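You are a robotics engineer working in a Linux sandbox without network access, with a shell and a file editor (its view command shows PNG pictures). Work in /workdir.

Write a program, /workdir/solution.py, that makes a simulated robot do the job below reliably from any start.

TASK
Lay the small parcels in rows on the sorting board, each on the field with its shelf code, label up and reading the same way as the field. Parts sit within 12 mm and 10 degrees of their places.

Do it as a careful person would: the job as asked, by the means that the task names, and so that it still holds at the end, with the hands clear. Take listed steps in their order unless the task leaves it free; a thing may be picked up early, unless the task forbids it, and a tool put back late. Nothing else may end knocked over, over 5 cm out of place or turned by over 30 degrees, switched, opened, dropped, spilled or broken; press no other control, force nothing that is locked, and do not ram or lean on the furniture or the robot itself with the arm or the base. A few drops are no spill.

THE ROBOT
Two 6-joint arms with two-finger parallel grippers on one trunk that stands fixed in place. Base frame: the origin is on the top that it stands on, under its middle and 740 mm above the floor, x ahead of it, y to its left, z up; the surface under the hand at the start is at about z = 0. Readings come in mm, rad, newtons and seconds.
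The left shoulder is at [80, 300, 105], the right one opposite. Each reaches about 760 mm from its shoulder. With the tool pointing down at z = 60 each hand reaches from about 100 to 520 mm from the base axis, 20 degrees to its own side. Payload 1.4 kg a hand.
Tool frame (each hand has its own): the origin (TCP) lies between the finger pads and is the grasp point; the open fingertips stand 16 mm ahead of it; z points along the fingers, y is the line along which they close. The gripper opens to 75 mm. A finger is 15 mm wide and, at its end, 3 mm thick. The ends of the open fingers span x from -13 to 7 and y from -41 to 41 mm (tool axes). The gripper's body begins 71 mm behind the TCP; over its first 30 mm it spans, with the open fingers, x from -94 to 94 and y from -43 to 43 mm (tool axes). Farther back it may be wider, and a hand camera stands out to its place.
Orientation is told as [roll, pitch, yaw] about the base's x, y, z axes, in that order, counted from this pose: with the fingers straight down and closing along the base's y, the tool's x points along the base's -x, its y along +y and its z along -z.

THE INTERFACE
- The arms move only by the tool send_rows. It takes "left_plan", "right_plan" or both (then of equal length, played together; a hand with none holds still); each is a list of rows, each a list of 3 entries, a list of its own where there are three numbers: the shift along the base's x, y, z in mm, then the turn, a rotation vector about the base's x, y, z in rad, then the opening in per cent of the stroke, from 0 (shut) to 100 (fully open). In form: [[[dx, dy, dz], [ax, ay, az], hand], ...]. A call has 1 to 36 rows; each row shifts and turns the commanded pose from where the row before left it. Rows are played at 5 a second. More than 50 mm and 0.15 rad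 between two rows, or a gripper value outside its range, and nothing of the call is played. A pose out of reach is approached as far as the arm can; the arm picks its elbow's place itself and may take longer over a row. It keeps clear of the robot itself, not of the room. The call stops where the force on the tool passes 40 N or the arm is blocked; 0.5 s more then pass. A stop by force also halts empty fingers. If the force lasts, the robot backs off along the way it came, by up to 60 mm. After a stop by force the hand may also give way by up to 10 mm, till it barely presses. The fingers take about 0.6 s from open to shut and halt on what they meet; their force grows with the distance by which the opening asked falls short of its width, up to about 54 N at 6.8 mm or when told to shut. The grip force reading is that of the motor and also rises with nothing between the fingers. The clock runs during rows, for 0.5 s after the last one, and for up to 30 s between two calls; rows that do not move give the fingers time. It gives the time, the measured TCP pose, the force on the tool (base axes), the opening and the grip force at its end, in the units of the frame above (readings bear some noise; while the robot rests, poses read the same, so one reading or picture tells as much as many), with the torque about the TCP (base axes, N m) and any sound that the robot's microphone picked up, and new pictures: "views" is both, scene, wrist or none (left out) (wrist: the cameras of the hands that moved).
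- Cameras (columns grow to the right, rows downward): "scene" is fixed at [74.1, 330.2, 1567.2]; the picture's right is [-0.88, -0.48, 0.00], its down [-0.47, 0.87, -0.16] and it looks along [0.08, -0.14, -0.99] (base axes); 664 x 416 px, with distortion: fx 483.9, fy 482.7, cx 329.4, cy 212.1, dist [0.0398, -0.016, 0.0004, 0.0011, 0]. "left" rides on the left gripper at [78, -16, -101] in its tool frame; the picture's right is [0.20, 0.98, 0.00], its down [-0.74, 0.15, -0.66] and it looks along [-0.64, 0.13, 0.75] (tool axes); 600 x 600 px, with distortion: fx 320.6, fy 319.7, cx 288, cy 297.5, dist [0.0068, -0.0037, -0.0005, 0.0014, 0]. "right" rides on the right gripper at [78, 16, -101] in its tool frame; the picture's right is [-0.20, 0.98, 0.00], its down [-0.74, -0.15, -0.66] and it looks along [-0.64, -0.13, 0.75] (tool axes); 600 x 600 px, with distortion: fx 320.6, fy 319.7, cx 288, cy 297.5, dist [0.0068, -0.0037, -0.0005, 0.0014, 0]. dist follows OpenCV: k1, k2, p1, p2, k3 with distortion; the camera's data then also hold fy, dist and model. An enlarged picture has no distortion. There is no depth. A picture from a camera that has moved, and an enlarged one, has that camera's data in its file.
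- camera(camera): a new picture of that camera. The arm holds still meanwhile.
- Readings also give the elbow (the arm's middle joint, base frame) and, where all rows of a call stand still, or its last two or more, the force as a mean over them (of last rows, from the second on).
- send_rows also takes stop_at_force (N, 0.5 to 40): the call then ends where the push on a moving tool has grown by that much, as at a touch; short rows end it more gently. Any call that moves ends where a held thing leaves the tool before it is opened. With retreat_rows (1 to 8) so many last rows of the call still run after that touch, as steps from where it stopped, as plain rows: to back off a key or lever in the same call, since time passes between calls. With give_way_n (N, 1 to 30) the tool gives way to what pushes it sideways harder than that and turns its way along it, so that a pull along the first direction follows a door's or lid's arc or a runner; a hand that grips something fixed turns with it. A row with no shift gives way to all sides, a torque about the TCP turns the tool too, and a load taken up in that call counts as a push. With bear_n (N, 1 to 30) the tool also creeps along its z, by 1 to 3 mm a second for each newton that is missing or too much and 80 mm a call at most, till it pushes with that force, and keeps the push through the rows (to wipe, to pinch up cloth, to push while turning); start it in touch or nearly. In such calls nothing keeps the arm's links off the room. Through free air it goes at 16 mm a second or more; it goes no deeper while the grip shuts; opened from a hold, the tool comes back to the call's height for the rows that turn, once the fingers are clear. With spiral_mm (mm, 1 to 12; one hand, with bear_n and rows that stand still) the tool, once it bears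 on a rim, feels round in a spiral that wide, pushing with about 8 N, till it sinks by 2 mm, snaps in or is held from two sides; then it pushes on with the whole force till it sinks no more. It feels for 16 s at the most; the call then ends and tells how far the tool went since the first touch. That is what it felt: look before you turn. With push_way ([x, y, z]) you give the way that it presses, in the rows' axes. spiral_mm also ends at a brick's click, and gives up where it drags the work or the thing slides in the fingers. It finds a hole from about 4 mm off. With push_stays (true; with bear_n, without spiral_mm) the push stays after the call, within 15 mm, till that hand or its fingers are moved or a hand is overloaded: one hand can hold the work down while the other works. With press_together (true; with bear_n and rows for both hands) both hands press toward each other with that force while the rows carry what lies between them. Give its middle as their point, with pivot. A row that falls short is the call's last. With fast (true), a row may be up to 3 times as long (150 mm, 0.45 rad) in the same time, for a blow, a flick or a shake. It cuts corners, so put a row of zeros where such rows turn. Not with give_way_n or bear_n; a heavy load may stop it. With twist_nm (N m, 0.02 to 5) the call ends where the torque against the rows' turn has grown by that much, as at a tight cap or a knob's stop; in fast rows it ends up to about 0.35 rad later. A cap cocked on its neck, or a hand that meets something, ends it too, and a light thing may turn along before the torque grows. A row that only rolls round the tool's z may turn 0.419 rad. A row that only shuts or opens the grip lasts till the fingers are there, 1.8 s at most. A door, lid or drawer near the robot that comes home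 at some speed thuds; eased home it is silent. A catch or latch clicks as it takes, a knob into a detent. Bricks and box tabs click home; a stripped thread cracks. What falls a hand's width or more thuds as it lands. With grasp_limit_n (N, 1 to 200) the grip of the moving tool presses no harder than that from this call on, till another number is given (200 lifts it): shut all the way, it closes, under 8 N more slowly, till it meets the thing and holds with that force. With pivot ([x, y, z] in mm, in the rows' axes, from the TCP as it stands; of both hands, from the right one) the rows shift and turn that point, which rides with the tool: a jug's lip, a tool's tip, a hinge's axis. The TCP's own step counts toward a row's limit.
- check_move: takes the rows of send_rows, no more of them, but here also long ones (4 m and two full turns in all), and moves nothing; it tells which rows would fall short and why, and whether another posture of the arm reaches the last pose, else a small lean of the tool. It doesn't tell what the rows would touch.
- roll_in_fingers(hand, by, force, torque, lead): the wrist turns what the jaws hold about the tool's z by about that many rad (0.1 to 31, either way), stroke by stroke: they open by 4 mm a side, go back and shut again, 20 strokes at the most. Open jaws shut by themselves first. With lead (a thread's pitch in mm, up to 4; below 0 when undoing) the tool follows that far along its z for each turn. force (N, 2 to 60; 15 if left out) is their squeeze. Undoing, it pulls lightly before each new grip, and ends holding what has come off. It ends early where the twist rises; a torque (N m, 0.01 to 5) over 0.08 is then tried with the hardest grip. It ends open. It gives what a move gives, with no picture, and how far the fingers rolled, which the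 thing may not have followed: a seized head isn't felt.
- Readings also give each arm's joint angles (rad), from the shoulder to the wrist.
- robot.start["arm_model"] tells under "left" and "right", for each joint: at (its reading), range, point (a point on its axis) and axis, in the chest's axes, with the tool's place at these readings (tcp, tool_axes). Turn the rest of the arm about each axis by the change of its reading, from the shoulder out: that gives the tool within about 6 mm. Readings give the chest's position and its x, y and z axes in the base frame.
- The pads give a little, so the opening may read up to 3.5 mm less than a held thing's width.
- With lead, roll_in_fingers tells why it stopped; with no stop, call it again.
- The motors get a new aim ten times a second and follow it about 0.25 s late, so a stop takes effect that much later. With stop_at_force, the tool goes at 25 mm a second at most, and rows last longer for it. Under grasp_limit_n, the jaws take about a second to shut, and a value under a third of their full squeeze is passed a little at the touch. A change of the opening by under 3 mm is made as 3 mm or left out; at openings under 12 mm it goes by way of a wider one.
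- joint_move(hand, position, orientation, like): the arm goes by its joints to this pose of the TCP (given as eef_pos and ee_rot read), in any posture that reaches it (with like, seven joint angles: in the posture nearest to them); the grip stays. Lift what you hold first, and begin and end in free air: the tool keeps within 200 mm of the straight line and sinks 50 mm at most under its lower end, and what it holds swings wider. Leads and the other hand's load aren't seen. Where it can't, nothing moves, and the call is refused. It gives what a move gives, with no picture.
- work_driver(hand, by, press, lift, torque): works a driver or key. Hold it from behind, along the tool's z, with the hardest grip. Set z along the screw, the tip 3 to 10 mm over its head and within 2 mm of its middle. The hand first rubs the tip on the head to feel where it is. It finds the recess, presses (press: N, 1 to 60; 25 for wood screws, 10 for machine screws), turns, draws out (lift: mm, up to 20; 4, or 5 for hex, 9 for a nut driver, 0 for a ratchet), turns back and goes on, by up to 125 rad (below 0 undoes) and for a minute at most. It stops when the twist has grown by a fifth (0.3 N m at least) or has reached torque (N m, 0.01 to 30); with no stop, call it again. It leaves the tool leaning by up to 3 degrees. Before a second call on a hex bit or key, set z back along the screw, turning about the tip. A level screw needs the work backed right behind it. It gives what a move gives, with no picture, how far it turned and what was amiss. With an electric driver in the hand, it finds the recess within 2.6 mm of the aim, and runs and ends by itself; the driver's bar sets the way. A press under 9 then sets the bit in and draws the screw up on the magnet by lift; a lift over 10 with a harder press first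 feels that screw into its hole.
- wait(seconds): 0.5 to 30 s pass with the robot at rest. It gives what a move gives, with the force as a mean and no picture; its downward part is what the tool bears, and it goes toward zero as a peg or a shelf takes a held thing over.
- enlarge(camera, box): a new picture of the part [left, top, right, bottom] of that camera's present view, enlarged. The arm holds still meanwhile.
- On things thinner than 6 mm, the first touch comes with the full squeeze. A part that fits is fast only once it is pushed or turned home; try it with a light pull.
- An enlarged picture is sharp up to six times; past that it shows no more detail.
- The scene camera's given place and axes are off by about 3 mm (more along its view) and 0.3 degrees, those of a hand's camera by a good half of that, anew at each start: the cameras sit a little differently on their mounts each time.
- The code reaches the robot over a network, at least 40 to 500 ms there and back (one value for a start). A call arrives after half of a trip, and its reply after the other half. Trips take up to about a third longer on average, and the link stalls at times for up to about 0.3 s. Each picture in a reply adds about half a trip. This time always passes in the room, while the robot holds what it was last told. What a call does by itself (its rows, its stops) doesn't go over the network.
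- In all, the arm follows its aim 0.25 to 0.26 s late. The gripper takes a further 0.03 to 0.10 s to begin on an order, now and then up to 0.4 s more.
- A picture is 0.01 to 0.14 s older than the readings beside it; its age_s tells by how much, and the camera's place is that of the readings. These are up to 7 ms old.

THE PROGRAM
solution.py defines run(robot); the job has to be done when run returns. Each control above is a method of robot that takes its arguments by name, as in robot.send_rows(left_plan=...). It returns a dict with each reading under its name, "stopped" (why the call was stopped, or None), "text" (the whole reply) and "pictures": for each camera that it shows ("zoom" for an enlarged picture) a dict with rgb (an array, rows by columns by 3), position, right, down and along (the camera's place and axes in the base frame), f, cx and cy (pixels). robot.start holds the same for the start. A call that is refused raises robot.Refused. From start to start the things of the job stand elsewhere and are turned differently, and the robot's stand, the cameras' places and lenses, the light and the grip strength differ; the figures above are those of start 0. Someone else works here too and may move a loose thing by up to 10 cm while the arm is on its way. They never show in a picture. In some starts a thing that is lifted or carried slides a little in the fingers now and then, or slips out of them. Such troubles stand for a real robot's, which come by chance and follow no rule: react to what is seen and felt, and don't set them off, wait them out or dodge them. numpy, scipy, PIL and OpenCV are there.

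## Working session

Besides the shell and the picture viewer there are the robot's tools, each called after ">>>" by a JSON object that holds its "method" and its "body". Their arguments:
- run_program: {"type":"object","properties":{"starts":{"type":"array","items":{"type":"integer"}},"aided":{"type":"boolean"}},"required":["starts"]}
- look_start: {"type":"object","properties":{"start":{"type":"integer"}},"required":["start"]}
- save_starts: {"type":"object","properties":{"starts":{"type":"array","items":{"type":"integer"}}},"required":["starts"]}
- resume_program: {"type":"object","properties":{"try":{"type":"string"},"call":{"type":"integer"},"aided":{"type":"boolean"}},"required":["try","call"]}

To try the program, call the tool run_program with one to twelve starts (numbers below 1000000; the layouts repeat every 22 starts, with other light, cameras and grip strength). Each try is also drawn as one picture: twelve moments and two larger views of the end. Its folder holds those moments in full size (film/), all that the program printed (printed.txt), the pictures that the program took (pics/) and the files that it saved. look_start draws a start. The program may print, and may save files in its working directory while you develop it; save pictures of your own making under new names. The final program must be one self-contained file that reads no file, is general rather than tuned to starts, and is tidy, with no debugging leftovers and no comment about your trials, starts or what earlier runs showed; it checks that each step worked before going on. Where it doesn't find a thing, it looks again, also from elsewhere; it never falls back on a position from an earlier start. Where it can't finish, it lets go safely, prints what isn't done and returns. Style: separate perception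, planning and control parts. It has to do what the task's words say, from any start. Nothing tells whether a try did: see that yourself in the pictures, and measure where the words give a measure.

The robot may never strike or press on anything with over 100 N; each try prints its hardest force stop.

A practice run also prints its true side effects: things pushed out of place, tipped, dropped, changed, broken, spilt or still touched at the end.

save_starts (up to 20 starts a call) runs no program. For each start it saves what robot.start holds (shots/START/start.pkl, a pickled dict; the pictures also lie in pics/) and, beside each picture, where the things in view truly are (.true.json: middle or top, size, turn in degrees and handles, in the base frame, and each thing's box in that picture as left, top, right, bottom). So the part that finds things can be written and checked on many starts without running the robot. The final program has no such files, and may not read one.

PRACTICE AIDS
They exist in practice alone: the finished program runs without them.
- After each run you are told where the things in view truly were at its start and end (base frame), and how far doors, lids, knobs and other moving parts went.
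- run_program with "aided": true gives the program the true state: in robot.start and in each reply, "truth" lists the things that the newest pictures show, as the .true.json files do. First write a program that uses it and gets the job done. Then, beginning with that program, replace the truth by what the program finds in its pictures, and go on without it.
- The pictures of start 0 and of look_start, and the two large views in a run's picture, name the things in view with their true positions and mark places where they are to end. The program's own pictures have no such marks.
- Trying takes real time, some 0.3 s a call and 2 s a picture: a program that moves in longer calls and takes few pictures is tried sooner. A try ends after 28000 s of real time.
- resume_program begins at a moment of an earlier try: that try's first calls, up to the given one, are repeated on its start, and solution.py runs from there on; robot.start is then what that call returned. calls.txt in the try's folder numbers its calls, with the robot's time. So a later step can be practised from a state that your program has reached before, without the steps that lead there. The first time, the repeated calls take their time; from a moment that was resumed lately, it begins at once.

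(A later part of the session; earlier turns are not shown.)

```bash
cd /workdir; cat src/25_reading.py src/30_labels.py src/35_outlines.py
```

```text
# ======================================================================================
# Perception: reading codes
# ======================================================================================

# Pen paths of the characters in a box 10 wide and 20 high, y downward, as written and as printed.
WRITTEN = {
    "0": [(5, 0), (1, 3), (0, 10), (1, 17), (5, 20), (9, 17), (10, 10), (9, 3), (5, 0)],
    "1": [(5, 0), (5, 20)],
    "2": [(0, 4), (2, 1), (5, 0), (8, 2), (9, 6), (5, 13), (0, 20), (10, 20)],
    "3": [(0, 2), (4, 0), (8, 2), (8, 6), (3, 9), (8, 11), (10, 15), (7, 19), (3, 20), (0, 18)],
    "4": [(10, 13), (0, 13), (7.5, 0), (7.5, 20)],
    "5": [(9, 0), (2, 0), (1, 8.5), (5, 7.5), (9, 10), (10, 15), (7, 19), (3, 20), (0, 18)],
    "6": [(8, 0), (4, 2), (1, 8), (0, 14), (2, 19), (5, 20), (9, 18), (10, 13), (6, 10), (3, 11), (1, 13)],
    "7": [(0, 0), (10, 0), (4, 20)],
    "8": [(5, 0), (1, 2), (1, 6), (5, 9.5), (9, 13), (9, 18), (5, 20), (1, 18), (1, 13), (5, 9.5),
          (9, 6), (9, 2), (5, 0)],
    "9": [(9, 7), (5, 10), (1, 8), (0, 4), (4, 0), (8, 1), (10, 5), (8, 14), (5, 20)],
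    "-": [(1, 11), (9, 11)],
}
PRINTED = {
    "0": [(3, 0), (0, 2), (0, 18), (3, 20), (7, 20), (10, 18), (10, 2), (7, 0), (3, 0)],
    "1": [(0, 3), (8, 0), (8, 20), (10, 20), (10, 0)],
    "2": [(0, 5), (0, 2), (3, 0), (7, 0), (10, 2), (10, 6), (1, 16), (0, 20), (10, 20)],
    "3": [(0, 4), (0, 2), (3, 0), (7, 0), (10, 2), (10, 6), (5, 9), (10, 12), (10, 18), (7, 20), (3, 20),
          (0, 18), (0, 15)],
    "4": [(10, 15), (0, 15), (4, 0), (8, 0), (8, 20)],
    "5": [(9, 0), (0, 0), (0, 9), (4, 7), (8, 7), (10, 9), (10, 18), (7, 20), (3, 20), (0, 18), (0, 15)],
    "6": [(10, 3), (7, 0), (3, 0), (0, 2), (0, 18), (3, 20), (7, 20), (10, 18), (10, 11), (7, 9), (0, 9.5)],
    "7": [(0, 0), (10, 0), (10, 3), (4, 13), (3, 20)],
    "8": [(3, 0), (0, 2), (0, 6), (5, 9), (10, 12), (10, 18), (7, 20), (3, 20), (0, 18), (0, 12), (5, 9),
          (10, 6), (10, 2), (7, 0), (3, 0)],
    "9": [(0, 17), (3, 20), (7, 20), (10, 18), (10, 2), (7, 0), (3, 0), (0, 2), (0, 9), (3, 11), (10, 10.5)],
}
READ_PITCH = 0.5
DIRECTIONS = 8


def stroke_maps(ink):
    """For each direction, how much every pixel looks like part of a pen stroke running that way."""
    maps = []
    along, across = np.meshgrid(np.arange(-8, 9), np.arange(-8, 9))
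    for angle in np.arange(DIRECTIONS) * np.pi / DIRECTIONS:
        u = along * np.cos(angle) + across * np.sin(angle)
        v = across * np.cos(angle) - along * np.sin(angle)
        core = np.exp(-u * u / 12.0 - v * v / 2.0)
        flank = np.exp(-u * u / 12.0 - (np.abs(v) - 4) ** 2 / 2.0)
        maps.append(cv2.filter2D(ink, -1, (core / core.sum() - flank / flank.sum()).astype(np.float32)))
    maps = np.array(maps)
    maps = np.where(maps > 0.7 * maps.max(0), maps, 0)
    return np.array([cv2.dilate(np.minimum(m / 0.45, 1.0), disc(1)) for m in maps]) - 0.5


def glyph_scores(maps, character, height):
    """The best fit of a character of this height for each place of its middle."""
    pad = int(height)
    padded = np.pad(maps, ((0, 0), (pad, pad), (pad, pad)), constant_values=-0.5)
    rows, columns = maps.shape[1:]
    best = np.full((rows, columns), -1e3, np.float32)
    widths = (0.45,) if character in "1-" else (0.36, 0.45, 0.55)
    for width, slant in itertools.product(widths, (-0.06, 0.04, 0.14)):
        path = (np.array(WRITTEN[character], float) - (5, 10)) * (width * height / 10, height / 20)
        path[:, 0] -= slant * path[:, 1]
        total = np.zeros((rows, columns), np.float32)
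        for start, end in zip(path[:-1], path[1:]):
            length = np.linalg.norm(end - start)
            count = int(np.ceil(length / 4))
            direction = int(round(np.arctan2(*(end - start)[::-1]) / np.pi * DIRECTIONS)) % DIRECTIONS
            for part in (np.arange(count) + 0.5) / count:
                x, y = np.round(start + part * (end - start)).astype(int) + pad
                total += padded[direction, y:y + rows, x:x + columns] * np.float32(length / count)
        best = np.maximum(best, total)
    return best * READ_PITCH


def code_scores(ink, codes, heights):
    """For each code, how many mm of pen stroke it explains when written across the image."""
    maps = stroke_maps(ink)
    scores = dict.fromkeys(codes, -1e3)
    for height in np.array(heights) / READ_PITCH:
        slack = np.ones((2 * int(0.08 * height) + 1, 1), np.uint8)
        glyphs = {c: cv2.dilate(glyph_scores(maps, c, height), slack) for c in set("".join(codes))}
        for code in codes:
            total = glyphs[code[0]]
            for before, character in zip(code, code[1:]):
                room = sum(0.1 if c == "1" else 0.2 for c in (before, character)) * height
                reach = np.full_like(total, -1e3)
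                for step in range(int(room), min(int(room + 0.45 * height), total.shape[1])):
                    reach[:, step:] = np.maximum(reach[:, step:], total[:, :-step])
                total = reach + glyphs[character]
            scores[code] = max(scores[code], float(total.max()))
    return scores


def ink_of(rgb, reach):
    """Darkness from 0 to 1 against the paper found within so many pixels."""
    grey = rgb.astype(np.float32).mean(-1)
    paper = blur(cv2.dilate(blur(grey, 1.5), disc(reach)), reach / 2)
    dark = 1 - grey / np.maximum(paper, 1.0)
    return np.clip(dark / max(np.percentile(dark, 98), 0.3), 0, 1).astype(np.float32)


def read_label(rgb, codes):
    """Scores of the codes for the handwriting on a label taken as upright."""
    return code_scores(ink_of(rgb, 9)[:int(0.55 * len(rgb))], codes, (14.5, 16.5, 18.5, 21.0))


def printed_digits(view, pose):
    """For each tall character printed at this place, from left to right, its likeness to the ten digits."""
    sheet = Sheet.covering(pose, 46, 23, 0.25)
    ink = ink_of(view.sample(sheet.points())[0], 24)
    stats = cv2.connectedComponentsWithStats(morph(ink > 0.55, cv2.MORPH_ERODE, 3).astype(np.uint8))[2]
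    forms = []
    for path in PRINTED.values():
        form = np.zeros((100, 50), np.uint8)
        cv2.polylines(form, [np.round(np.array(path) * (3, 4.2) + (10, 8)).astype(np.int32)], False, 1, 17)
        forms.append(blur(form, 2).ravel())
    digits = []
    for x, y, width, height, _ in sorted(stats[1:].tolist()):
        if height * sheet.pitch > 12:
            crop = ink[max(y - 3, 0):y + height + 3, max(x - 3, 0):x + width + 3]
            digits.append(np.corrcoef(cv2.resize(crop, (50, 100)).ravel(), forms)[0, 1:])
    return digits


def read_row(view, poses):
    """The codes of a row of fields, which share a shelf number, and how well they read."""
    strips = [printed_digits(view, pose) for pose in poses]
    if len({len(strip) for strip in strips}) > 1 or len(strips[0]) < 2 or len(strips) > 10:
        return [], 0.0
    strips = np.nan_to_num(np.array(strips))
    shelf = strips[:, :-1].mean(0)
    index, places = linear_sum_assignment(-strips[:, -1])
    codes = ["".join(map(str, shelf.argmax(1))) + f"-{place}" for place in places]
    return codes, float(shelf.max(1).mean() + strips[index, -1, places].mean())


# ======================================================================================
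# Perception: labels
# ======================================================================================

LABEL_SHARE = 0.8


def paperness(rgb):
    """Log brightness that is high only for white."""
    return log_colour(rgb.min(-1))


def paper_edge(view, frame, length, paper):
    """Offset, slope and clearness of the paper's edge that runs roughly along the frame's x."""
    sheet = Sheet.covering(frame @ shift(y=-3), length, 18, 0.25)
    rgb, seen = view.sample(sheet.points())
    if seen.mean() < 0.8:
        return 0.0, 0.0, 0.0
    off = cv2.GaussianBlur(log_colour(rgb), (0, 0), 3, sigmaY=1.0) - paper
    white = np.exp(-(np.abs(off).max(-1) + np.ptp(off, axis=-1)) ** 2 / 0.4 ** 2)
    columns, rows = np.arange(0, sheet.shape[1], 3), np.arange(sheet.shape[0])
    slopes = np.linspace(-0.06, 0.06, 25)
    where = np.round(rows[:, None] - slopes[:, None, None] * (columns - columns.mean())).astype(int)
    profiles = white[np.clip(where, 0, rows[-1]), columns].mean(-1)
    rises = blur(np.gradient(profiles, axis=1), 1.0) / sheet.pitch
    best = rises.max(1).argmax()
    outermost = np.argmax(profiles[best] > 0.78 * profiles[best].max())
    first = max(outermost - 6, 0)
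    row = first + rises[best, first:outermost + 3].argmax()
    return sheet.local((0, row))[1] - 3, slopes[best], rises[best, row]


def sharpen_label(view, pose, size):
    """Fits a rough label rectangle to the paper's edges. Returns its pose, size and weakest edge."""
    inside = log_colour(view.sample(Sheet.covering(pose, *(size - 4), 1.0).points())[0]).reshape(-1, 3)
    paper = np.median(inside[inside.sum(1) >= np.median(inside.sum(1))], 0)
    for _ in range(2):
        halves, lengths = np.tile(size[::-1], 2) / 2, np.tile(size, 2) - 4
        offsets, slopes, strengths = np.transpose([
            paper_edge(view, pose @ turn("z", k * np.pi / 2) @ shift(y=halves[k]), lengths[k], paper) for k in range(4)])
        top, left, bottom, right = halves + offsets
        pose = pose @ level((right - left) / 2, (top - bottom) / 2, 0, np.average(slopes, weights=lengths ** 2))
        size = np.maximum([left + right, top + bottom], 12.0)
    return pose, size, strengths.min()


def find_labels(view, sheet, usable=None):
    """Poses and sizes of the white, printed rectangles in the sheet's plane; which end is up is open."""
    rgb, seen = view.sample(sheet.points().astype(np.float32), usable=usable)
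    if not seen.any():
        return []
    paper = paperness(blur(rgb, 0.6)) * seen
    closed = cv2.morphologyEx(paper, cv2.MORPH_CLOSE, disc(1))
    inked = cv2.morphologyEx(paper, cv2.MORPH_BLACKHAT, disc(3 / sheet.pitch)) > 0.35
    rough = []
    for threshold in np.arange(np.percentile(paper[seen], 40), paper.max(), 0.035):
        white = morph(closed > threshold, cv2.MORPH_OPEN, 1).astype(np.uint8)
        for contour in cv2.findContours(white, cv2.RETR_CCOMP, cv2.CHAIN_APPROX_SIMPLE)[0]:
            area = cv2.contourArea(contour) * sheet.pitch ** 2
            if not 1300 < area < 6500:
                continue
            pose, size = sheet.frame_of(cv2.minAreaRect(contour))
            if not (28 < size[0] < 58 and 56 < size[1] < 112 and area > 0.75 * size.prod()):
                continue
            inside = Sheet.covering(pose, *(size - 5), 1.0).points()
            if 0.06 < sheet.sample(inked.astype(np.float32), inside).mean() < 0.4:
                rough.append((area / size.prod(), pose, size))
    labels = []
    for _, pose, size in sorted(rough, key=lambda item: -item[0]):
        if all(gap(pose, other)[0] > 25 for other, _ in labels):
            pose, size, strength = sharpen_label(view, pose, size)
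            if strength > 0.04 and 1.45 < size[1] / size[0] < 2.6:
                labels.append((pose, size))
    return labels


def label_scores(view, pose, size, codes):
    """Turns the label's pose upright by what reads best, and gives the scores of the codes."""
    readings = []
    for upright in (pose, pose @ turn("z", np.pi)):
        rgb, _ = view.sample(Sheet.covering(upright, *(size - 1), READ_PITCH).points())
        readings.append((upright, read_label(rgb, codes)))
    return max(readings, key=lambda reading: max(reading[1].values()))


def print_share(view, usable, frame, size):
    """The share of a face that is dark print on lighter ground, or None if too little of it shows."""
    sheet = Sheet.covering(frame, *size, 0.5)
    rgb, seen = view.sample(sheet.points(), usable=usable)
    if seen.mean() < 0.35:
        return None
    return float((cv2.morphologyEx(paperness(blur(rgb, 0.8)), cv2.MORPH_BLACKHAT, disc(7)) > 0.3)[seen].mean())


# ======================================================================================
# Perception: outlines of parcels that show no label
# ======================================================================================

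EDGE_RADIUS = 4.0


@dataclass(eq=False)
class Outline:
    """A view's evidence for things: +1 where something covers the ground, -1 where it is bare."""
    view: View
    evidence: np.ndarray

    @classmethod
    def of(cls, view, usable, ground, scale=0.5):
        matrix = np.diag([scale, scale, 1.0]) @ view.matrix
        matrix[:2, 2] += (scale - 1) / 2
        rgb = cv2.resize(view.rgb, None, fx=scale, fy=scale, interpolation=cv2.INTER_AREA)
        usable = cv2.resize(usable, rgb.shape[1::-1], interpolation=cv2.INTER_NEAREST)
        small = View(rgb, view.pose, matrix, usable)
        pixels = np.stack(np.meshgrid(np.arange(rgb.shape[1]), np.arange(rgb.shape[0])), -1)
        points = small.on_plane(pixels, BOARD_TOP / 2)
        known = (MAP_SHEET.sample(ground.known.astype(np.float32), points) > 0.99) & (usable > 0)
        if known.sum() < 500:
            return cls(small, np.zeros(known.shape, np.float32))
        on_board = MAP_SHEET.sample(ground.height, points) > BOARD_TOP / 2
        expected, colour = MAP_SHEET.sample(ground.colour, points), log_colour(blur(rgb, 0.7))
        source = np.dstack([hue(expected), np.ones(known.shape)])
        bare, inputs, outputs = known, source[known][::7], hue(colour)[known][::7]
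        mixing = np.vstack([np.eye(2), np.median(outputs - inputs[:, :2], 0)])
        for width in (0.2, 0.1, 0.07, 0.07):
            trust = 1 / (1 + (np.linalg.norm(outputs - inputs @ mixing, axis=1) / width) ** 4)
            weighted = inputs * trust[:, None]
            anchor = 0.002 * trust.sum() * np.diag([1.0, 1.0, 0.0])
            mixing = np.linalg.solve(weighted.T @ inputs + anchor, weighted.T @ outputs + anchor[:, :2])
        tint = (source @ mixing).astype(np.float32)
        green = np.maximum(tint[..., 0] - np.percentile(tint[..., 0][known], 3), 0)
        off_green = cls._beyond(hue(colour)[..., 0], tint[..., 0]) / (0.07 + 0.35 * green)
        off_hue = np.hypot(off_green, cls._beyond(hue(colour)[..., 1], tint[..., 1]) / (0.1 + 0.15 * green))
        bare = known & (off_hue < 0.7)
        light = expected.mean(-1) + masked_blur(colour.mean(-1) - expected.mean(-1), bare, 25)
        off_light = cls._beyond(colour.mean(-1), light.astype(np.float32))
        strange = np.maximum(off_hue, np.where(off_light > 0, off_light / 0.22, -off_light / np.where(on_board, 0.3, 1.2)))
        sure = np.where(on_board, 0.6, np.clip(green / 0.25, 0.2, 1.0))
        evidence = np.clip(2 * (strange - 1), -1, 1)
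        return cls(small, (np.where(evidence < 0, evidence * sure, evidence) * known).astype(np.float32))

    @staticmethod
    def _beyond(value, expected):
        return value - np.clip(value, cv2.erode(expected, disc(1)), cv2.dilate(expected, disc(1)))

    def less(self, boxes, margin=2.0):
        return Outline(self.view, self.evidence * self.view.without(boxes, margin))

    def contour(self, box):
        """The outline in the picture of a box with rounded edges, or None if it isn't ahead."""
        corners = box.corners(-EDGE_RADIUS)
        depth = apply(inverse(self.view.pose), corners)[:, 2]
        if depth.min() < 25:
            return None
        angles = np.arange(8) * np.pi / 4
        ring = np.stack([np.cos(angles), np.sin(angles)], 1) * EDGE_RADIUS * self.view.matrix[0, 0]
        pixels = (self.view.project(corners)[:, None] + ring / depth[:, None, None]).reshape(-1, 2)
        return cv2.convexHull(pixels.astype(np.float32))[:, 0]

    def scorer(self, near):
        """A function that sums the evidence, in square mm at the distance of a point, within a box's outline."""
        sums = np.cumsum(blur(self.evidence, 0.8), 1)
        steps = ((np.arange(24) + 0.5) / 24).astype(np.float32)[None, :, None]
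        pitch = apply(inverse(self.view.pose), near)[2] / self.view.matrix[0, 0]

        def score(box):
            contour = self.contour(box)
            if contour is None:
                return 0.0
            sides = np.roll(contour, -1, 0) - contour
            where = contour[:, None] + steps * sides[:, None]
            along = cv2.remap(sums, where[..., 0] - 0.5, where[..., 1], cv2.INTER_LINEAR, borderMode=cv2.BORDER_REPLICATE)
            return float(along.mean(1) @ sides[:, 1] * pitch ** 2)

        return score

    def fit(self, guess, spread, ground):
        """The box resting near the guess that fits best, its size known to the spread, and its share of support."""
        score, floor = self.scorer(guess.pose[:3, 3]), ground.height_at(guess.pose[:3, 3])

        def box_of(values):
            size = np.maximum(values[3:], 20.0)
            return Box(level(values[0], values[1], floor + size[2], values[2] / 60), size)

        def cost(values):
            return 20 * np.sum(((values[3:] - guess.size) / spread) ** 2) - score(box_of(values))

        best = np.r_[guess.pose[:2, 3], 60 * yaw_of(guess.pose), guess.size]
        for step in (8.0, 3.0):
            simplex = best + np.vstack([np.zeros(6), step * np.eye(6)])
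            best = minimize(cost, best, method="Nelder-Mead",
                            options=dict(initial_simplex=simplex, xatol=0.2, fatol=1.0, maxfev=500)).x
        box = box_of(best)
        whole = Outline(self.view, np.ones_like(self.evidence)).scorer(guess.pose[:3, 3])(box)
        return box, score(box) / max(whole, 1.0)

    def boxes(self, ground):
        """Boxes for the parcel-sized things that the evidence shows on the table, the clearest first."""
        boxes, rest = [], self
        pitch = self.view.eye[2] / self.view.matrix[0, 0]
        for _ in range(14):
            heat = blur(rest.evidence, 16 / pitch)
            if heat.max() < 0.2:
                break
            peak = np.unravel_index(heat.argmax(), heat.shape)[::-1]
            middle = self.view.on_plane(peak, 35.0)
            guesses = [Box(level(*middle[:2], 50, yaw) @ shift(y=along), np.array([42.0, 98.0, 50.0]))
                       for yaw in np.arange(12) * np.pi / 12 for along in (-24, -12, 0, 12, 24)]
            box, support = rest.fit(max(guesses, key=rest.scorer(middle)), (12, 20, 4), ground)
            if box.size[0] > box.size[1]:
                box = Box(box.pose @ turn("z", np.pi / 2), box.size[[1, 0, 2]])
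            if support > 0.25 and 26 < box.size[0] < 70 and 40 < box.size[1] < 135:
                boxes.append(box)
                rest = rest.less([box], 4.0)
            blank = np.ones(heat.shape, np.uint8)
            cv2.circle(blank, tuple(map(int, peak)), int(25 / pitch), 0, -1)
            rest = Outline(rest.view, rest.evidence * blank)
        return boxes
```

```bash
cd /workdir; cat src/40_scene.py src/50_planning.py
```

```text
# ======================================================================================
# Perception: the scene
# ======================================================================================

USUAL_HEIGHT, TALLEST = 42.0, 56.0
# How far a label may be from where it is expected: across, along, up, and about these three axes.
FROM_AFAR = (8, 8, 0.05, 0.001, 0.001, 0.1)
FROM_NEAR = (8, 8, 10, 0.1, 0.1, 0.1)
IN_HAND = (1.5, 10, 8, 0.2, 0.03, 0.02)


@dataclass(eq=False)
class Parcel:
    """A parcel. The frame of its box is that of the label, if one shows on top."""
    box: Box
    label: Pattern = None
    readings: list = field(default_factory=list)
    eye: np.ndarray = None      # Where the label was seen from, for as long as its height is a guess.
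    faced: bool = False         # It is known that a label which doesn't show on top isn't toward -x either.
    code: str = None
    failures: int = 0

    @property
    def bulk(self):
        """The room that it may take up."""
        extra = max(TALLEST - self.box.size[2], 0.0) if self.eye is not None else 0.0
        return Box(self.box.pose @ shift(z=extra), self.box.size + (0, 0, extra))

    def read(self, view, usable, codes):
        """Adds a reading of the label if all of it shows."""
        rgb, seen = view.sample(Sheet.covering(self.box.pose, *(self.box.size[:2] * LABEL_SHARE - 2), READ_PITCH).points(),
                                usable=usable)
        if seen.all():
            self.readings.append(read_label(rgb, codes))

    def find_label(self, view, usable, spread):
        """The best fit of the label near where it is expected."""
        fit = self.label.fit(view, usable, self.box.pose, spread, (4, 2.5, 1.5))
        if fit.agreement < 0.8:
            start = self.label.search(view, usable, self.box.pose, 30)
            fit = max(fit, self.label.fit(view, usable, start, spread, (4, 2.5, 1.5)), key=lambda f: f.agreement * f.area)
        return fit

    def triangulate(self, pose, eye):
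        """Corrects the label's scale, and the pose found with it, by the two lines of sight."""
        apart = (self.box.pose[:3, 3] - self.eye) - (pose[:3, 3] - eye)
        scale = float(np.clip((eye - self.eye) @ apart / (apart @ apart), 0.8, 1.25))
        self.label = replace(self.label, pitch=self.label.pitch * scale)
        self.box.size[:2] *= scale
        self.eye = None
        return shift(*(scale - 1) * (pose[:3, 3] - eye)) @ pose


class Scene:
    """What is known of the board and the parcels, in the frame in which the scene camera sees them."""

    def __init__(self, board):
        self.board, self.ground, self.parcels, self.mislaid = board, None, [], []
        self.fixtures = TRUNK + FOOTINGS + [board.rail]

    def others(self, parcel):
        return [other.box for other in self.parcels if other is not parcel]

    def visible(self, view, parcel):
        """The view's usable mask, less what may stand before a parcel."""
        distance = np.linalg.norm(parcel.box.pose[:2, 3] - view.eye[:2])
        top = parcel.box.corners()[:, 2].max()
        return view.without([box for box in self.others(parcel) + self.fixtures if box.pose[2, 3] > top - 3
                             and np.linalg.norm(box.pose[:2, 3] - view.eye[:2]) < distance], 0)

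    def follow(self, view, parcel, near):
        """Finds a labelled parcel again. Gives True, False if it has gone, or None if the view can't tell."""
        fit = parcel.find_label(view, self.visible(view, parcel), FROM_NEAR if near else FROM_AFAR)
        share = fit.area / parcel.label.area
        if share < 0.5 or fit.agreement < 0.68:
            return False if share > 0.8 and (fit.agreement < 0.5 or not near) else None
        pose, guessed = fit.pose, parcel.eye is not None
        if near and guessed and np.linalg.norm(view.eye - parcel.eye) > 60:
            pose = parcel.triangulate(pose, view.eye)
        if tilt_of(pose) < 0.1:
            pose = level(*pose[:3, 3], yaw_of(pose))
            height = pose[2, 3] - self.ground.height_at(pose[:3, 3])
            if guessed or abs(height - parcel.box.size[2]) < 6:
                parcel.box.size[2] = np.clip(height, 20, TALLEST + 6)
        parcel.box.pose = pose
        return True

    def adopt_labels(self, view, sheet, measured=False):
        """Makes parcels of the new labels that show on the sheet; they replace parcels without one at their place."""
        for pose, size in find_labels(view, sheet):
            under = [parcel for parcel in self.parcels if parcel.box.distance(pose[:3, 3]) < 12]
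            if any(parcel.label is not None for parcel in under):
                continue
            pose, scores = label_scores(view, pose, size, list(self.board.fields))
            if max(scores.values()) < 12:
                continue
            shade, seen = view.sample(Sheet.covering(pose, *(size + 4), 0.75).points(), view.shade)
            box = Box(pose, np.r_[size / LABEL_SHARE, pose[2, 3] - self.ground_height(pose)])
            found = Parcel(box, Pattern(shade, seen, 0.75), [scores], None if measured else view.eye.copy())
            self.parcels = [parcel for parcel in self.parcels if parcel not in under] + [found]

    def ground_height(self, pose):
        return BOARD_TOP if self.board.plate.distance(np.r_[pose[:2, 3], BOARD_TOP]) < 0.5 else 0.0

    def outline(self, view):
        return Outline.of(view, view.without(self.fixtures, 4), self.ground)

    def adopt_outlines(self, view):
        """Makes parcels of the clearest new things that show no label, while parcels are missing."""
        missing = len(self.board.fields) - len(self.parcels)
        if missing > 0:
            boxes = self.outline(view).less([parcel.bulk for parcel in self.parcels], 5).boxes(self.ground)
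            self.parcels += [Parcel(box) for box in boxes[:missing]]

    def survey(self, view):
        """Takes in a view of the whole table from above."""
        kept = [parcel for parcel in self.parcels if parcel.label is not None and self.follow(view, parcel, False) is not False]
        self.parcels = kept
        self.adopt_labels(view, replace(SURVEY_SHEET, pose=shift(z=USUAL_HEIGHT) @ SURVEY_SHEET.pose))
        if self.ground is None:
            self.ground = Ground(view, self.board, self.others(None) + TRUNK + FOOTINGS)
        self.adopt_outlines(view)
        self.assign()

    def examine(self, view, parcel):
        """Looks closely for a parcel. Gives the parcel that is there now, if any."""
        if parcel.label is not None:
            if not self.follow(view, parcel, True):
                return None
            if len(parcel.readings) < 3:
                parcel.read(view, self.visible(view, parcel), list(self.board.fields))
            return parcel
        self.adopt_labels(view, Sheet.covering(parcel.box.pose, 220, 220, 0.75))
        if parcel not in self.parcels:
            return self.parcels[-1]
        box, support = self.outline(view).less(self.others(parcel), 3).fit(parcel.box, (3, 4, 2), self.ground)
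        if support < 0.25:
            return None
        parcel.box = box
        return parcel

    def find_face(self, view, parcel):
        """Tells from the long side of a parcel that shows which way its label faces, and turns its frame that way."""
        box = parcel.box
        if apply(inverse(box.pose), view.eye)[0] < 0:
            box.pose = box.pose @ turn("z", np.pi)
        face = box.pose @ shift(x=box.size[0] / 2, z=-box.size[2] / 2) @ turn("y", np.pi / 2)
        before = [other for other in self.others(parcel) + self.fixtures if apply(inverse(face), other.corners())[:, 2].max() > 10]
        share = print_share(view, view.without(before, 0), face, (0.6 * box.size[2], 0.7 * box.size[1]))
        parcel.faced = share is not None
        if parcel.faced and share < 0.04:
            box.pose = box.pose @ turn("z", np.pi)

    def assign(self):
        """Gives each label the code that makes all of them read best together."""
        codes, labelled = list(self.board.fields), [parcel for parcel in self.parcels if parcel.label is not None]
        scores = [[np.mean([reading[code] for reading in parcel.readings]) for code in codes] for parcel in labelled]
        for parcel in self.parcels:
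            parcel.code = None
        if labelled:
            for row, column in zip(*linear_sum_assignment(scores, maximize=True)):
                labelled[row].code = codes[column]

    def place_of(self, parcel):
        return self.board.fields[parcel.code] @ shift(z=parcel.box.size[2])

    def is_placed(self, parcel, distance=7.0, angle=0.1):
        if parcel.code is None or parcel.eye is not None:
            return False
        step = difference(parcel.box.pose, self.place_of(parcel))
        return np.linalg.norm(step[:2]) < distance and np.linalg.norm(step[3:]) < angle and abs(step[2]) < 8


# ======================================================================================
# Planning
# ======================================================================================

PICK_PLAY, PLACE_PLAY = 10.0, 4.5
TIP_ANGLE, TIP_RETREAT = 1.05, 50.0
LOOK_HEIGHT = 115.0
MOVE_COST = 4.0
# Sideways leans of a grasp, for the edge of the reach; the parcel follows the fingers as they shut.
LEANS = np.array([0.0, 0.12, -0.12, 0.24, -0.24, 0.35, -0.35])


@dataclass(eq=False)
class Move:
    """One arm takes a parcel by a grasp, given in the parcel's frame, and lets go of it at a pose."""
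    side: str
    grasp: np.ndarray
    goal: np.ndarray
    purpose: str
    cost: float


def grasps_for(box):
    """Tool poses in a parcel's frame, closing across its width, with the cost of each."""
    depth = np.clip(box.size[2] - 9, 18, 29)
    poses, costs = [], []
    for heading, pitch, along in itertools.product((90, -90), (0, 10, 20, 30, 40, -10, -20), (0, -15, 15)):
        poses.append(turn("z", np.radians(heading)) @ shift(x=along, z=TIP - depth) @ turn("y", -np.radians(pitch)) @ DOWN)
        costs.append((pitch / 20) ** 2 + abs(along) / 12)
    return np.array(poses), np.array(costs)


def tipped(box, spot):
    """The pose in which a parcel on its side stands on one edge, about to lie down on a spot with its x up."""
    width, _, height = box.size
    sunk = EDGE_RADIUS * (np.sin(TIP_ANGLE) + np.cos(TIP_ANGLE) - 1)
    return spot @ shift(x=height / 2, z=-sunk) @ turn("y", -TIP_ANGLE) @ shift(x=width / 2, z=height)


def retreat_from(tipping):
    """The level shift that draws the lower finger from under a tipped parcel."""
    return shift(*TIP_RETREAT * tipping[:2, 2] / np.linalg.norm(tipping[:2, 2]))


def clearances(poses, points, obstacles):
    """For each pose, how far the points that ride on it stay from the obstacles, up to 20 mm."""
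    room = np.full(len(poses), 20.0)
    spread = np.linalg.norm(points, axis=1).max()
    for box in obstacles:
        near = box.distance(poses[:, :3, 3]) < spread + 20
        if near.any():
            places = points @ poses[near, :3, :3].transpose(0, 2, 1) + poses[near, None, :3, 3]
            room[near] = np.minimum(room[near], box.distance(places).min(1))
    return room


def rim_points(size):
    """Points round a box at half its height and at its foot, in its frame."""
    across, along = np.linspace(-0.5, 0.5, 3), np.linspace(-0.5, 0.5, 6)
    return np.array(list(itertools.product(across, along, (-0.5, -0.95)))) * size


class Planner:
    """Chooses arms, grasps, resting places and ways."""

    def __init__(self, scene, calibrations):
        self.scene, self.calibrations = scene, calibrations

    def obstacles(self, parcel):
        return [other.bulk for other in self.scene.parcels if other is not parcel] + self.scene.fixtures

    def room(self, side, tools):
        return joint_room(self.calibrations[side].joints(tools))

    def stance_costs(self, side, tools, opening, obstacles):
        """How awkward these tool poses are for an arm; infinite where it can't go."""
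        room = np.minimum(self.room(side, tools) - 0.05, self.room(side, shift(z=20) @ tools))
        points = hand_points(side, min(opening, STROKE))
        lowest = (tools[:, 2, :3] @ points.T).min(1) + tools[:, 2, 3]
        able = (room > 0) & (lowest > 2)
        clear = clearances(tools[able], points, obstacles)
        costs = np.full(len(tools), np.inf)
        costs[able] = np.where(clear > -2, 1.5 * np.exp(-room[able] / 0.1) + 3 * np.exp(-clear / 4), np.inf)
        return costs

    def hold_costs(self, poses, grasps, opening, obstacles):
        """Costs of holding a parcel at each pose (rows) with each arm and grasp (columns)."""
        tools = (poses[:, None] @ grasps).reshape(-1, 4, 4)
        return np.hstack([self.stance_costs(side, tools, opening, obstacles).reshape(len(poses), len(grasps)) for side in SIDES])

    def free_spots(self, size, obstacles):
        """Poses on the ground where a box of this size can lie flat and free, with the cost of each."""
        scene, points = self.scene, rim_points(size + (10, 10, 0)) + (0, 0, size[2])
        spots = np.array([level(x, y, 0, yaw) for x in range(135, 450, 35) for y in range(-385, 386, 35)
                          for yaw in np.arange(8) * np.pi / 4])
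        foot = (points * (1, 1, 0)) @ spots[:, :3, :3].transpose(0, 2, 1) + spots[:, None, :3, 3]
        on_board = scene.board.plate.distance(foot + (0, 0, 1)) < 0
        inside = Box(scene.ground.table.pose, scene.ground.table.size - (80, 80, 0)).distance(foot - (0, 0, 1)) < 0
        spots[on_board.all(1), 2, 3] = BOARD_TOP
        spots = spots[inside.all(1) & (on_board.all(1) | ~on_board.any(1))]
        clear = clearances(spots, points, obstacles)
        return spots[clear > 8], 2 * np.exp(-clear[clear > 8] / 10)

    def goals(self, parcel, obstacles, purpose):
        """Poses at which to let go of a parcel for this purpose, with the cost of each."""
        box = parcel.box
        if purpose == "place":
            offsets = np.array([0.0, -2.5, 2.5])
            poses = np.array([self.scene.place_of(parcel) @ shift(x=offset) for offset in offsets])
            free = clearances(poses, rim_points(box.size), obstacles) > 3
            return poses[free], np.abs(offsets[free]) / 2.5
        if purpose == "tip":
            spots, costs = self.free_spots(box.size[::-1] + (30, 10, 0), obstacles)
            poses = tipped(box, spots)
        else:
            spots, costs = self.free_spots(box.size, obstacles + [Box(shift(z=50) @ self.scene.board.plate.pose,
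                                                                     self.scene.board.plate.size + (0, 0, 50))])
            poses = spots @ shift(z=box.size[2])
        return poses, costs + np.linalg.norm(spots[:, :2, 3] - (290, 0), axis=1) / 100

    def move_for(self, parcel, purpose, rests, arm):
        """The first move of the best way to place, tip or clear away a parcel with up to so many rests, or None."""
        box, obstacles = parcel.box, self.obstacles(parcel)
        grasps, grasp_costs = grasps_for(box)
        goals, goal_costs = self.goals(parcel, obstacles, purpose)
        if not len(goals):
            return None
        wide, narrow = box.size[0] + 2 * PICK_PLAY, box.size[0] + 2 * PLACE_PLAY
        taking = np.tile(grasp_costs, 2) + MOVE_COST
        ending = self.hold_costs(goals, grasps, narrow, obstacles) + goal_costs[:, None]
        if purpose == "tip":
            ending += self.hold_costs(np.array([retreat_from(goal) @ goal for goal in goals]), grasps, narrow, obstacles)
        leans = np.array([shift(z=20 * abs(lean) - 12) @ turn("y", lean) @ shift(z=12) for lean in LEANS])
        leaning = self.hold_costs(box.pose @ leans, grasps, wide - 4, obstacles) + 30 * np.abs(LEANS)[:, None]
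        first = taking + leaning.min(0) + np.repeat([0.4 * (side != arm) for side in SIDES], len(grasps))
        options = [(first + ending, goals, purpose)]
        if rests and options[0][0].min() > 2.3 * MOVE_COST:
            spots, spot_costs = self.free_spots(box.size, obstacles)
            spots = spots @ shift(z=box.size[2])
            resting, onward = self.hold_costs(spots, grasps, wide, obstacles), ending.min(0)
            for _ in range(rests if len(spots) else 0):
                by_spot = resting + ((resting + taking + onward).min(1) + spot_costs)[:, None]
                options.append((first + by_spot, spots, "rest"))
                onward = by_spot.min(0)
        costs, poses, purpose = min(options, key=lambda option: option[0].min())
        row, column = np.unravel_index(costs.argmin(), costs.shape)
        if np.isinf(costs[row, column]):
            return None
        grasp = leans[leaning[:, column].argmin()] @ grasps[column % len(grasps)]
        return Move(SIDES[column // len(grasps)], grasp, poses[row], purpose, costs[row, column])

    def next_move(self, parcels, arm):
        """Which parcel to move now, why, and how. Those that need room to rest or turn go while the middle is free."""
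        def urgency(parcel):
            if parcel.label is None:
                return parcel.failures, 0, 0.0
            x, y = self.scene.place_of(parcel)[:2, 3]
            move = self.move_for(parcel, "place", 0, arm)
            if move is None or move.cost > 2.3 * MOVE_COST:
                return parcel.failures, 2, -abs(y) - x
            return parcel.failures, 1 if abs(y) > 150 else 3, 500 * (move.side != arm) - x

        for parcel in sorted(parcels, key=urgency):
            aim = "tip" if parcel.label is None else "place"
            if move := self.move_for(parcel, aim, 2, arm):
                return parcel, aim, move
        return None

    def clearing_move(self, parcels, arm):
        """A move that takes a parcel off the board when those on it block each other's fields."""
        for parcel in parcels:
            if self.scene.board.plate.distance(parcel.box.corners()).min() < 5:
                if move := self.move_for(parcel, "clear", 2, arm):
                    return parcel, "clear", move
        return None

    def viewpoint(self, parcel, arm, sideways):
        """An arm and a tool pose from which its camera sees a parcel's top, or one of its long sides."""
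        box, obstacles, best = parcel.box, self.obstacles(parcel), (np.inf, None, None)
        for side, heading, back in itertools.product(SIDES, np.arange(16) * np.pi / 8, (0, 40, 80, 130)):
            tool = level(*box.pose[:2, 3], LOOK_HEIGHT, yaw_of(box.pose) + heading) @ shift(x=-back) @ DOWN
            tool = self.reachable(side, tool)
            cost = self.stance_costs(side, shift(z=-20) @ tool[None], STROKE, obstacles)[0] + 0.5 * (side != arm)
            cost += 4 * tilt_of(tool @ DOWN) + abs(back - (80 if sideways else 0)) / 60
            if sideways:
                eye = apply(tool, (78, 0, -101))
                face = apply(box.pose, (np.sign(-np.cos(heading)) * box.size[0] / 2, 0, -0.6 * box.size[2]))
                hidden = clearances(np.eye(4)[None], np.linspace(face, eye, 20)[1:], obstacles)[0]
                cost += 6 * np.sin(heading) ** 2 + 4 * np.exp(-max(hidden, -5) / 6)
            best = min(best, (cost, side, tool), key=lambda option: option[0])
        return best[1:]

    def reachable(self, side, tool):
        """The pose, with the fingers leaned away from the shoulder as little as it takes to get there."""
        x, y = tool[:2, 3] - MOUNTS[side][:2]
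        axis = np.array([y, -x, 0.0]) / np.hypot(x, y)
        options = np.tile(tool, (20, 1, 1))
        options[:, :3, :3] = Rotation.from_rotvec(0.035 * np.arange(20)[:, None] * axis).as_matrix() @ tool[:3, :3]
        return options[np.argmax(self.room(side, options) > 0.04)]

    def climb(self, side, tool, load):
        """Poses from the given one straight up till hand and load are above all parcels."""
        points = np.vstack([hand_points(side, STROKE), load.corners() if load else np.empty((0, 3))])
        tallest = max([TALLEST] + [parcel.box.pose[2, 3] for parcel in self.scene.parcels])
        height, poses = tallest + (22 if load else 42), [tool]
        while (lack := height - apply(poses[-1], points)[:, 2].min()) > 1:
            poses.append(self.reachable(side, shift(z=poses[-1][2, 3] - tool[2, 3] + min(lack, 20)) @ tool))
        return poses

    def route(self, side, start, goal, load=None):
        """Poses that lead up from the start and round, over the table, to above the goal."""
        calibration = self.calibrations[side]
        up, end = self.climb(side, start, load), self.climb(side, goal, load)[-1]
        first, last = calibration.joints(up[-1]), calibration.joints(end)
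        front = max(start[0, 3], goal[0, 3], self.scene.ground.table.corners()[:, 0].max() - 110)
        sweep = []
        for joints in np.linspace(first, last, int(np.abs(last - first).max() / 0.11) + 2)[1:-1]:
            tool = calibration.true(forward(side, joints))
            crowding = 20 - clearances(tool[None], hand_points(side, STROKE), TRUNK)[0]
            tool[0, 3] = min(tool[0, 3] + crowding, front if load else np.inf)
            sweep.append(self.climb(side, self.reachable(side, tool), load)[-1])
        return up[1:] + sweep + [end]
```

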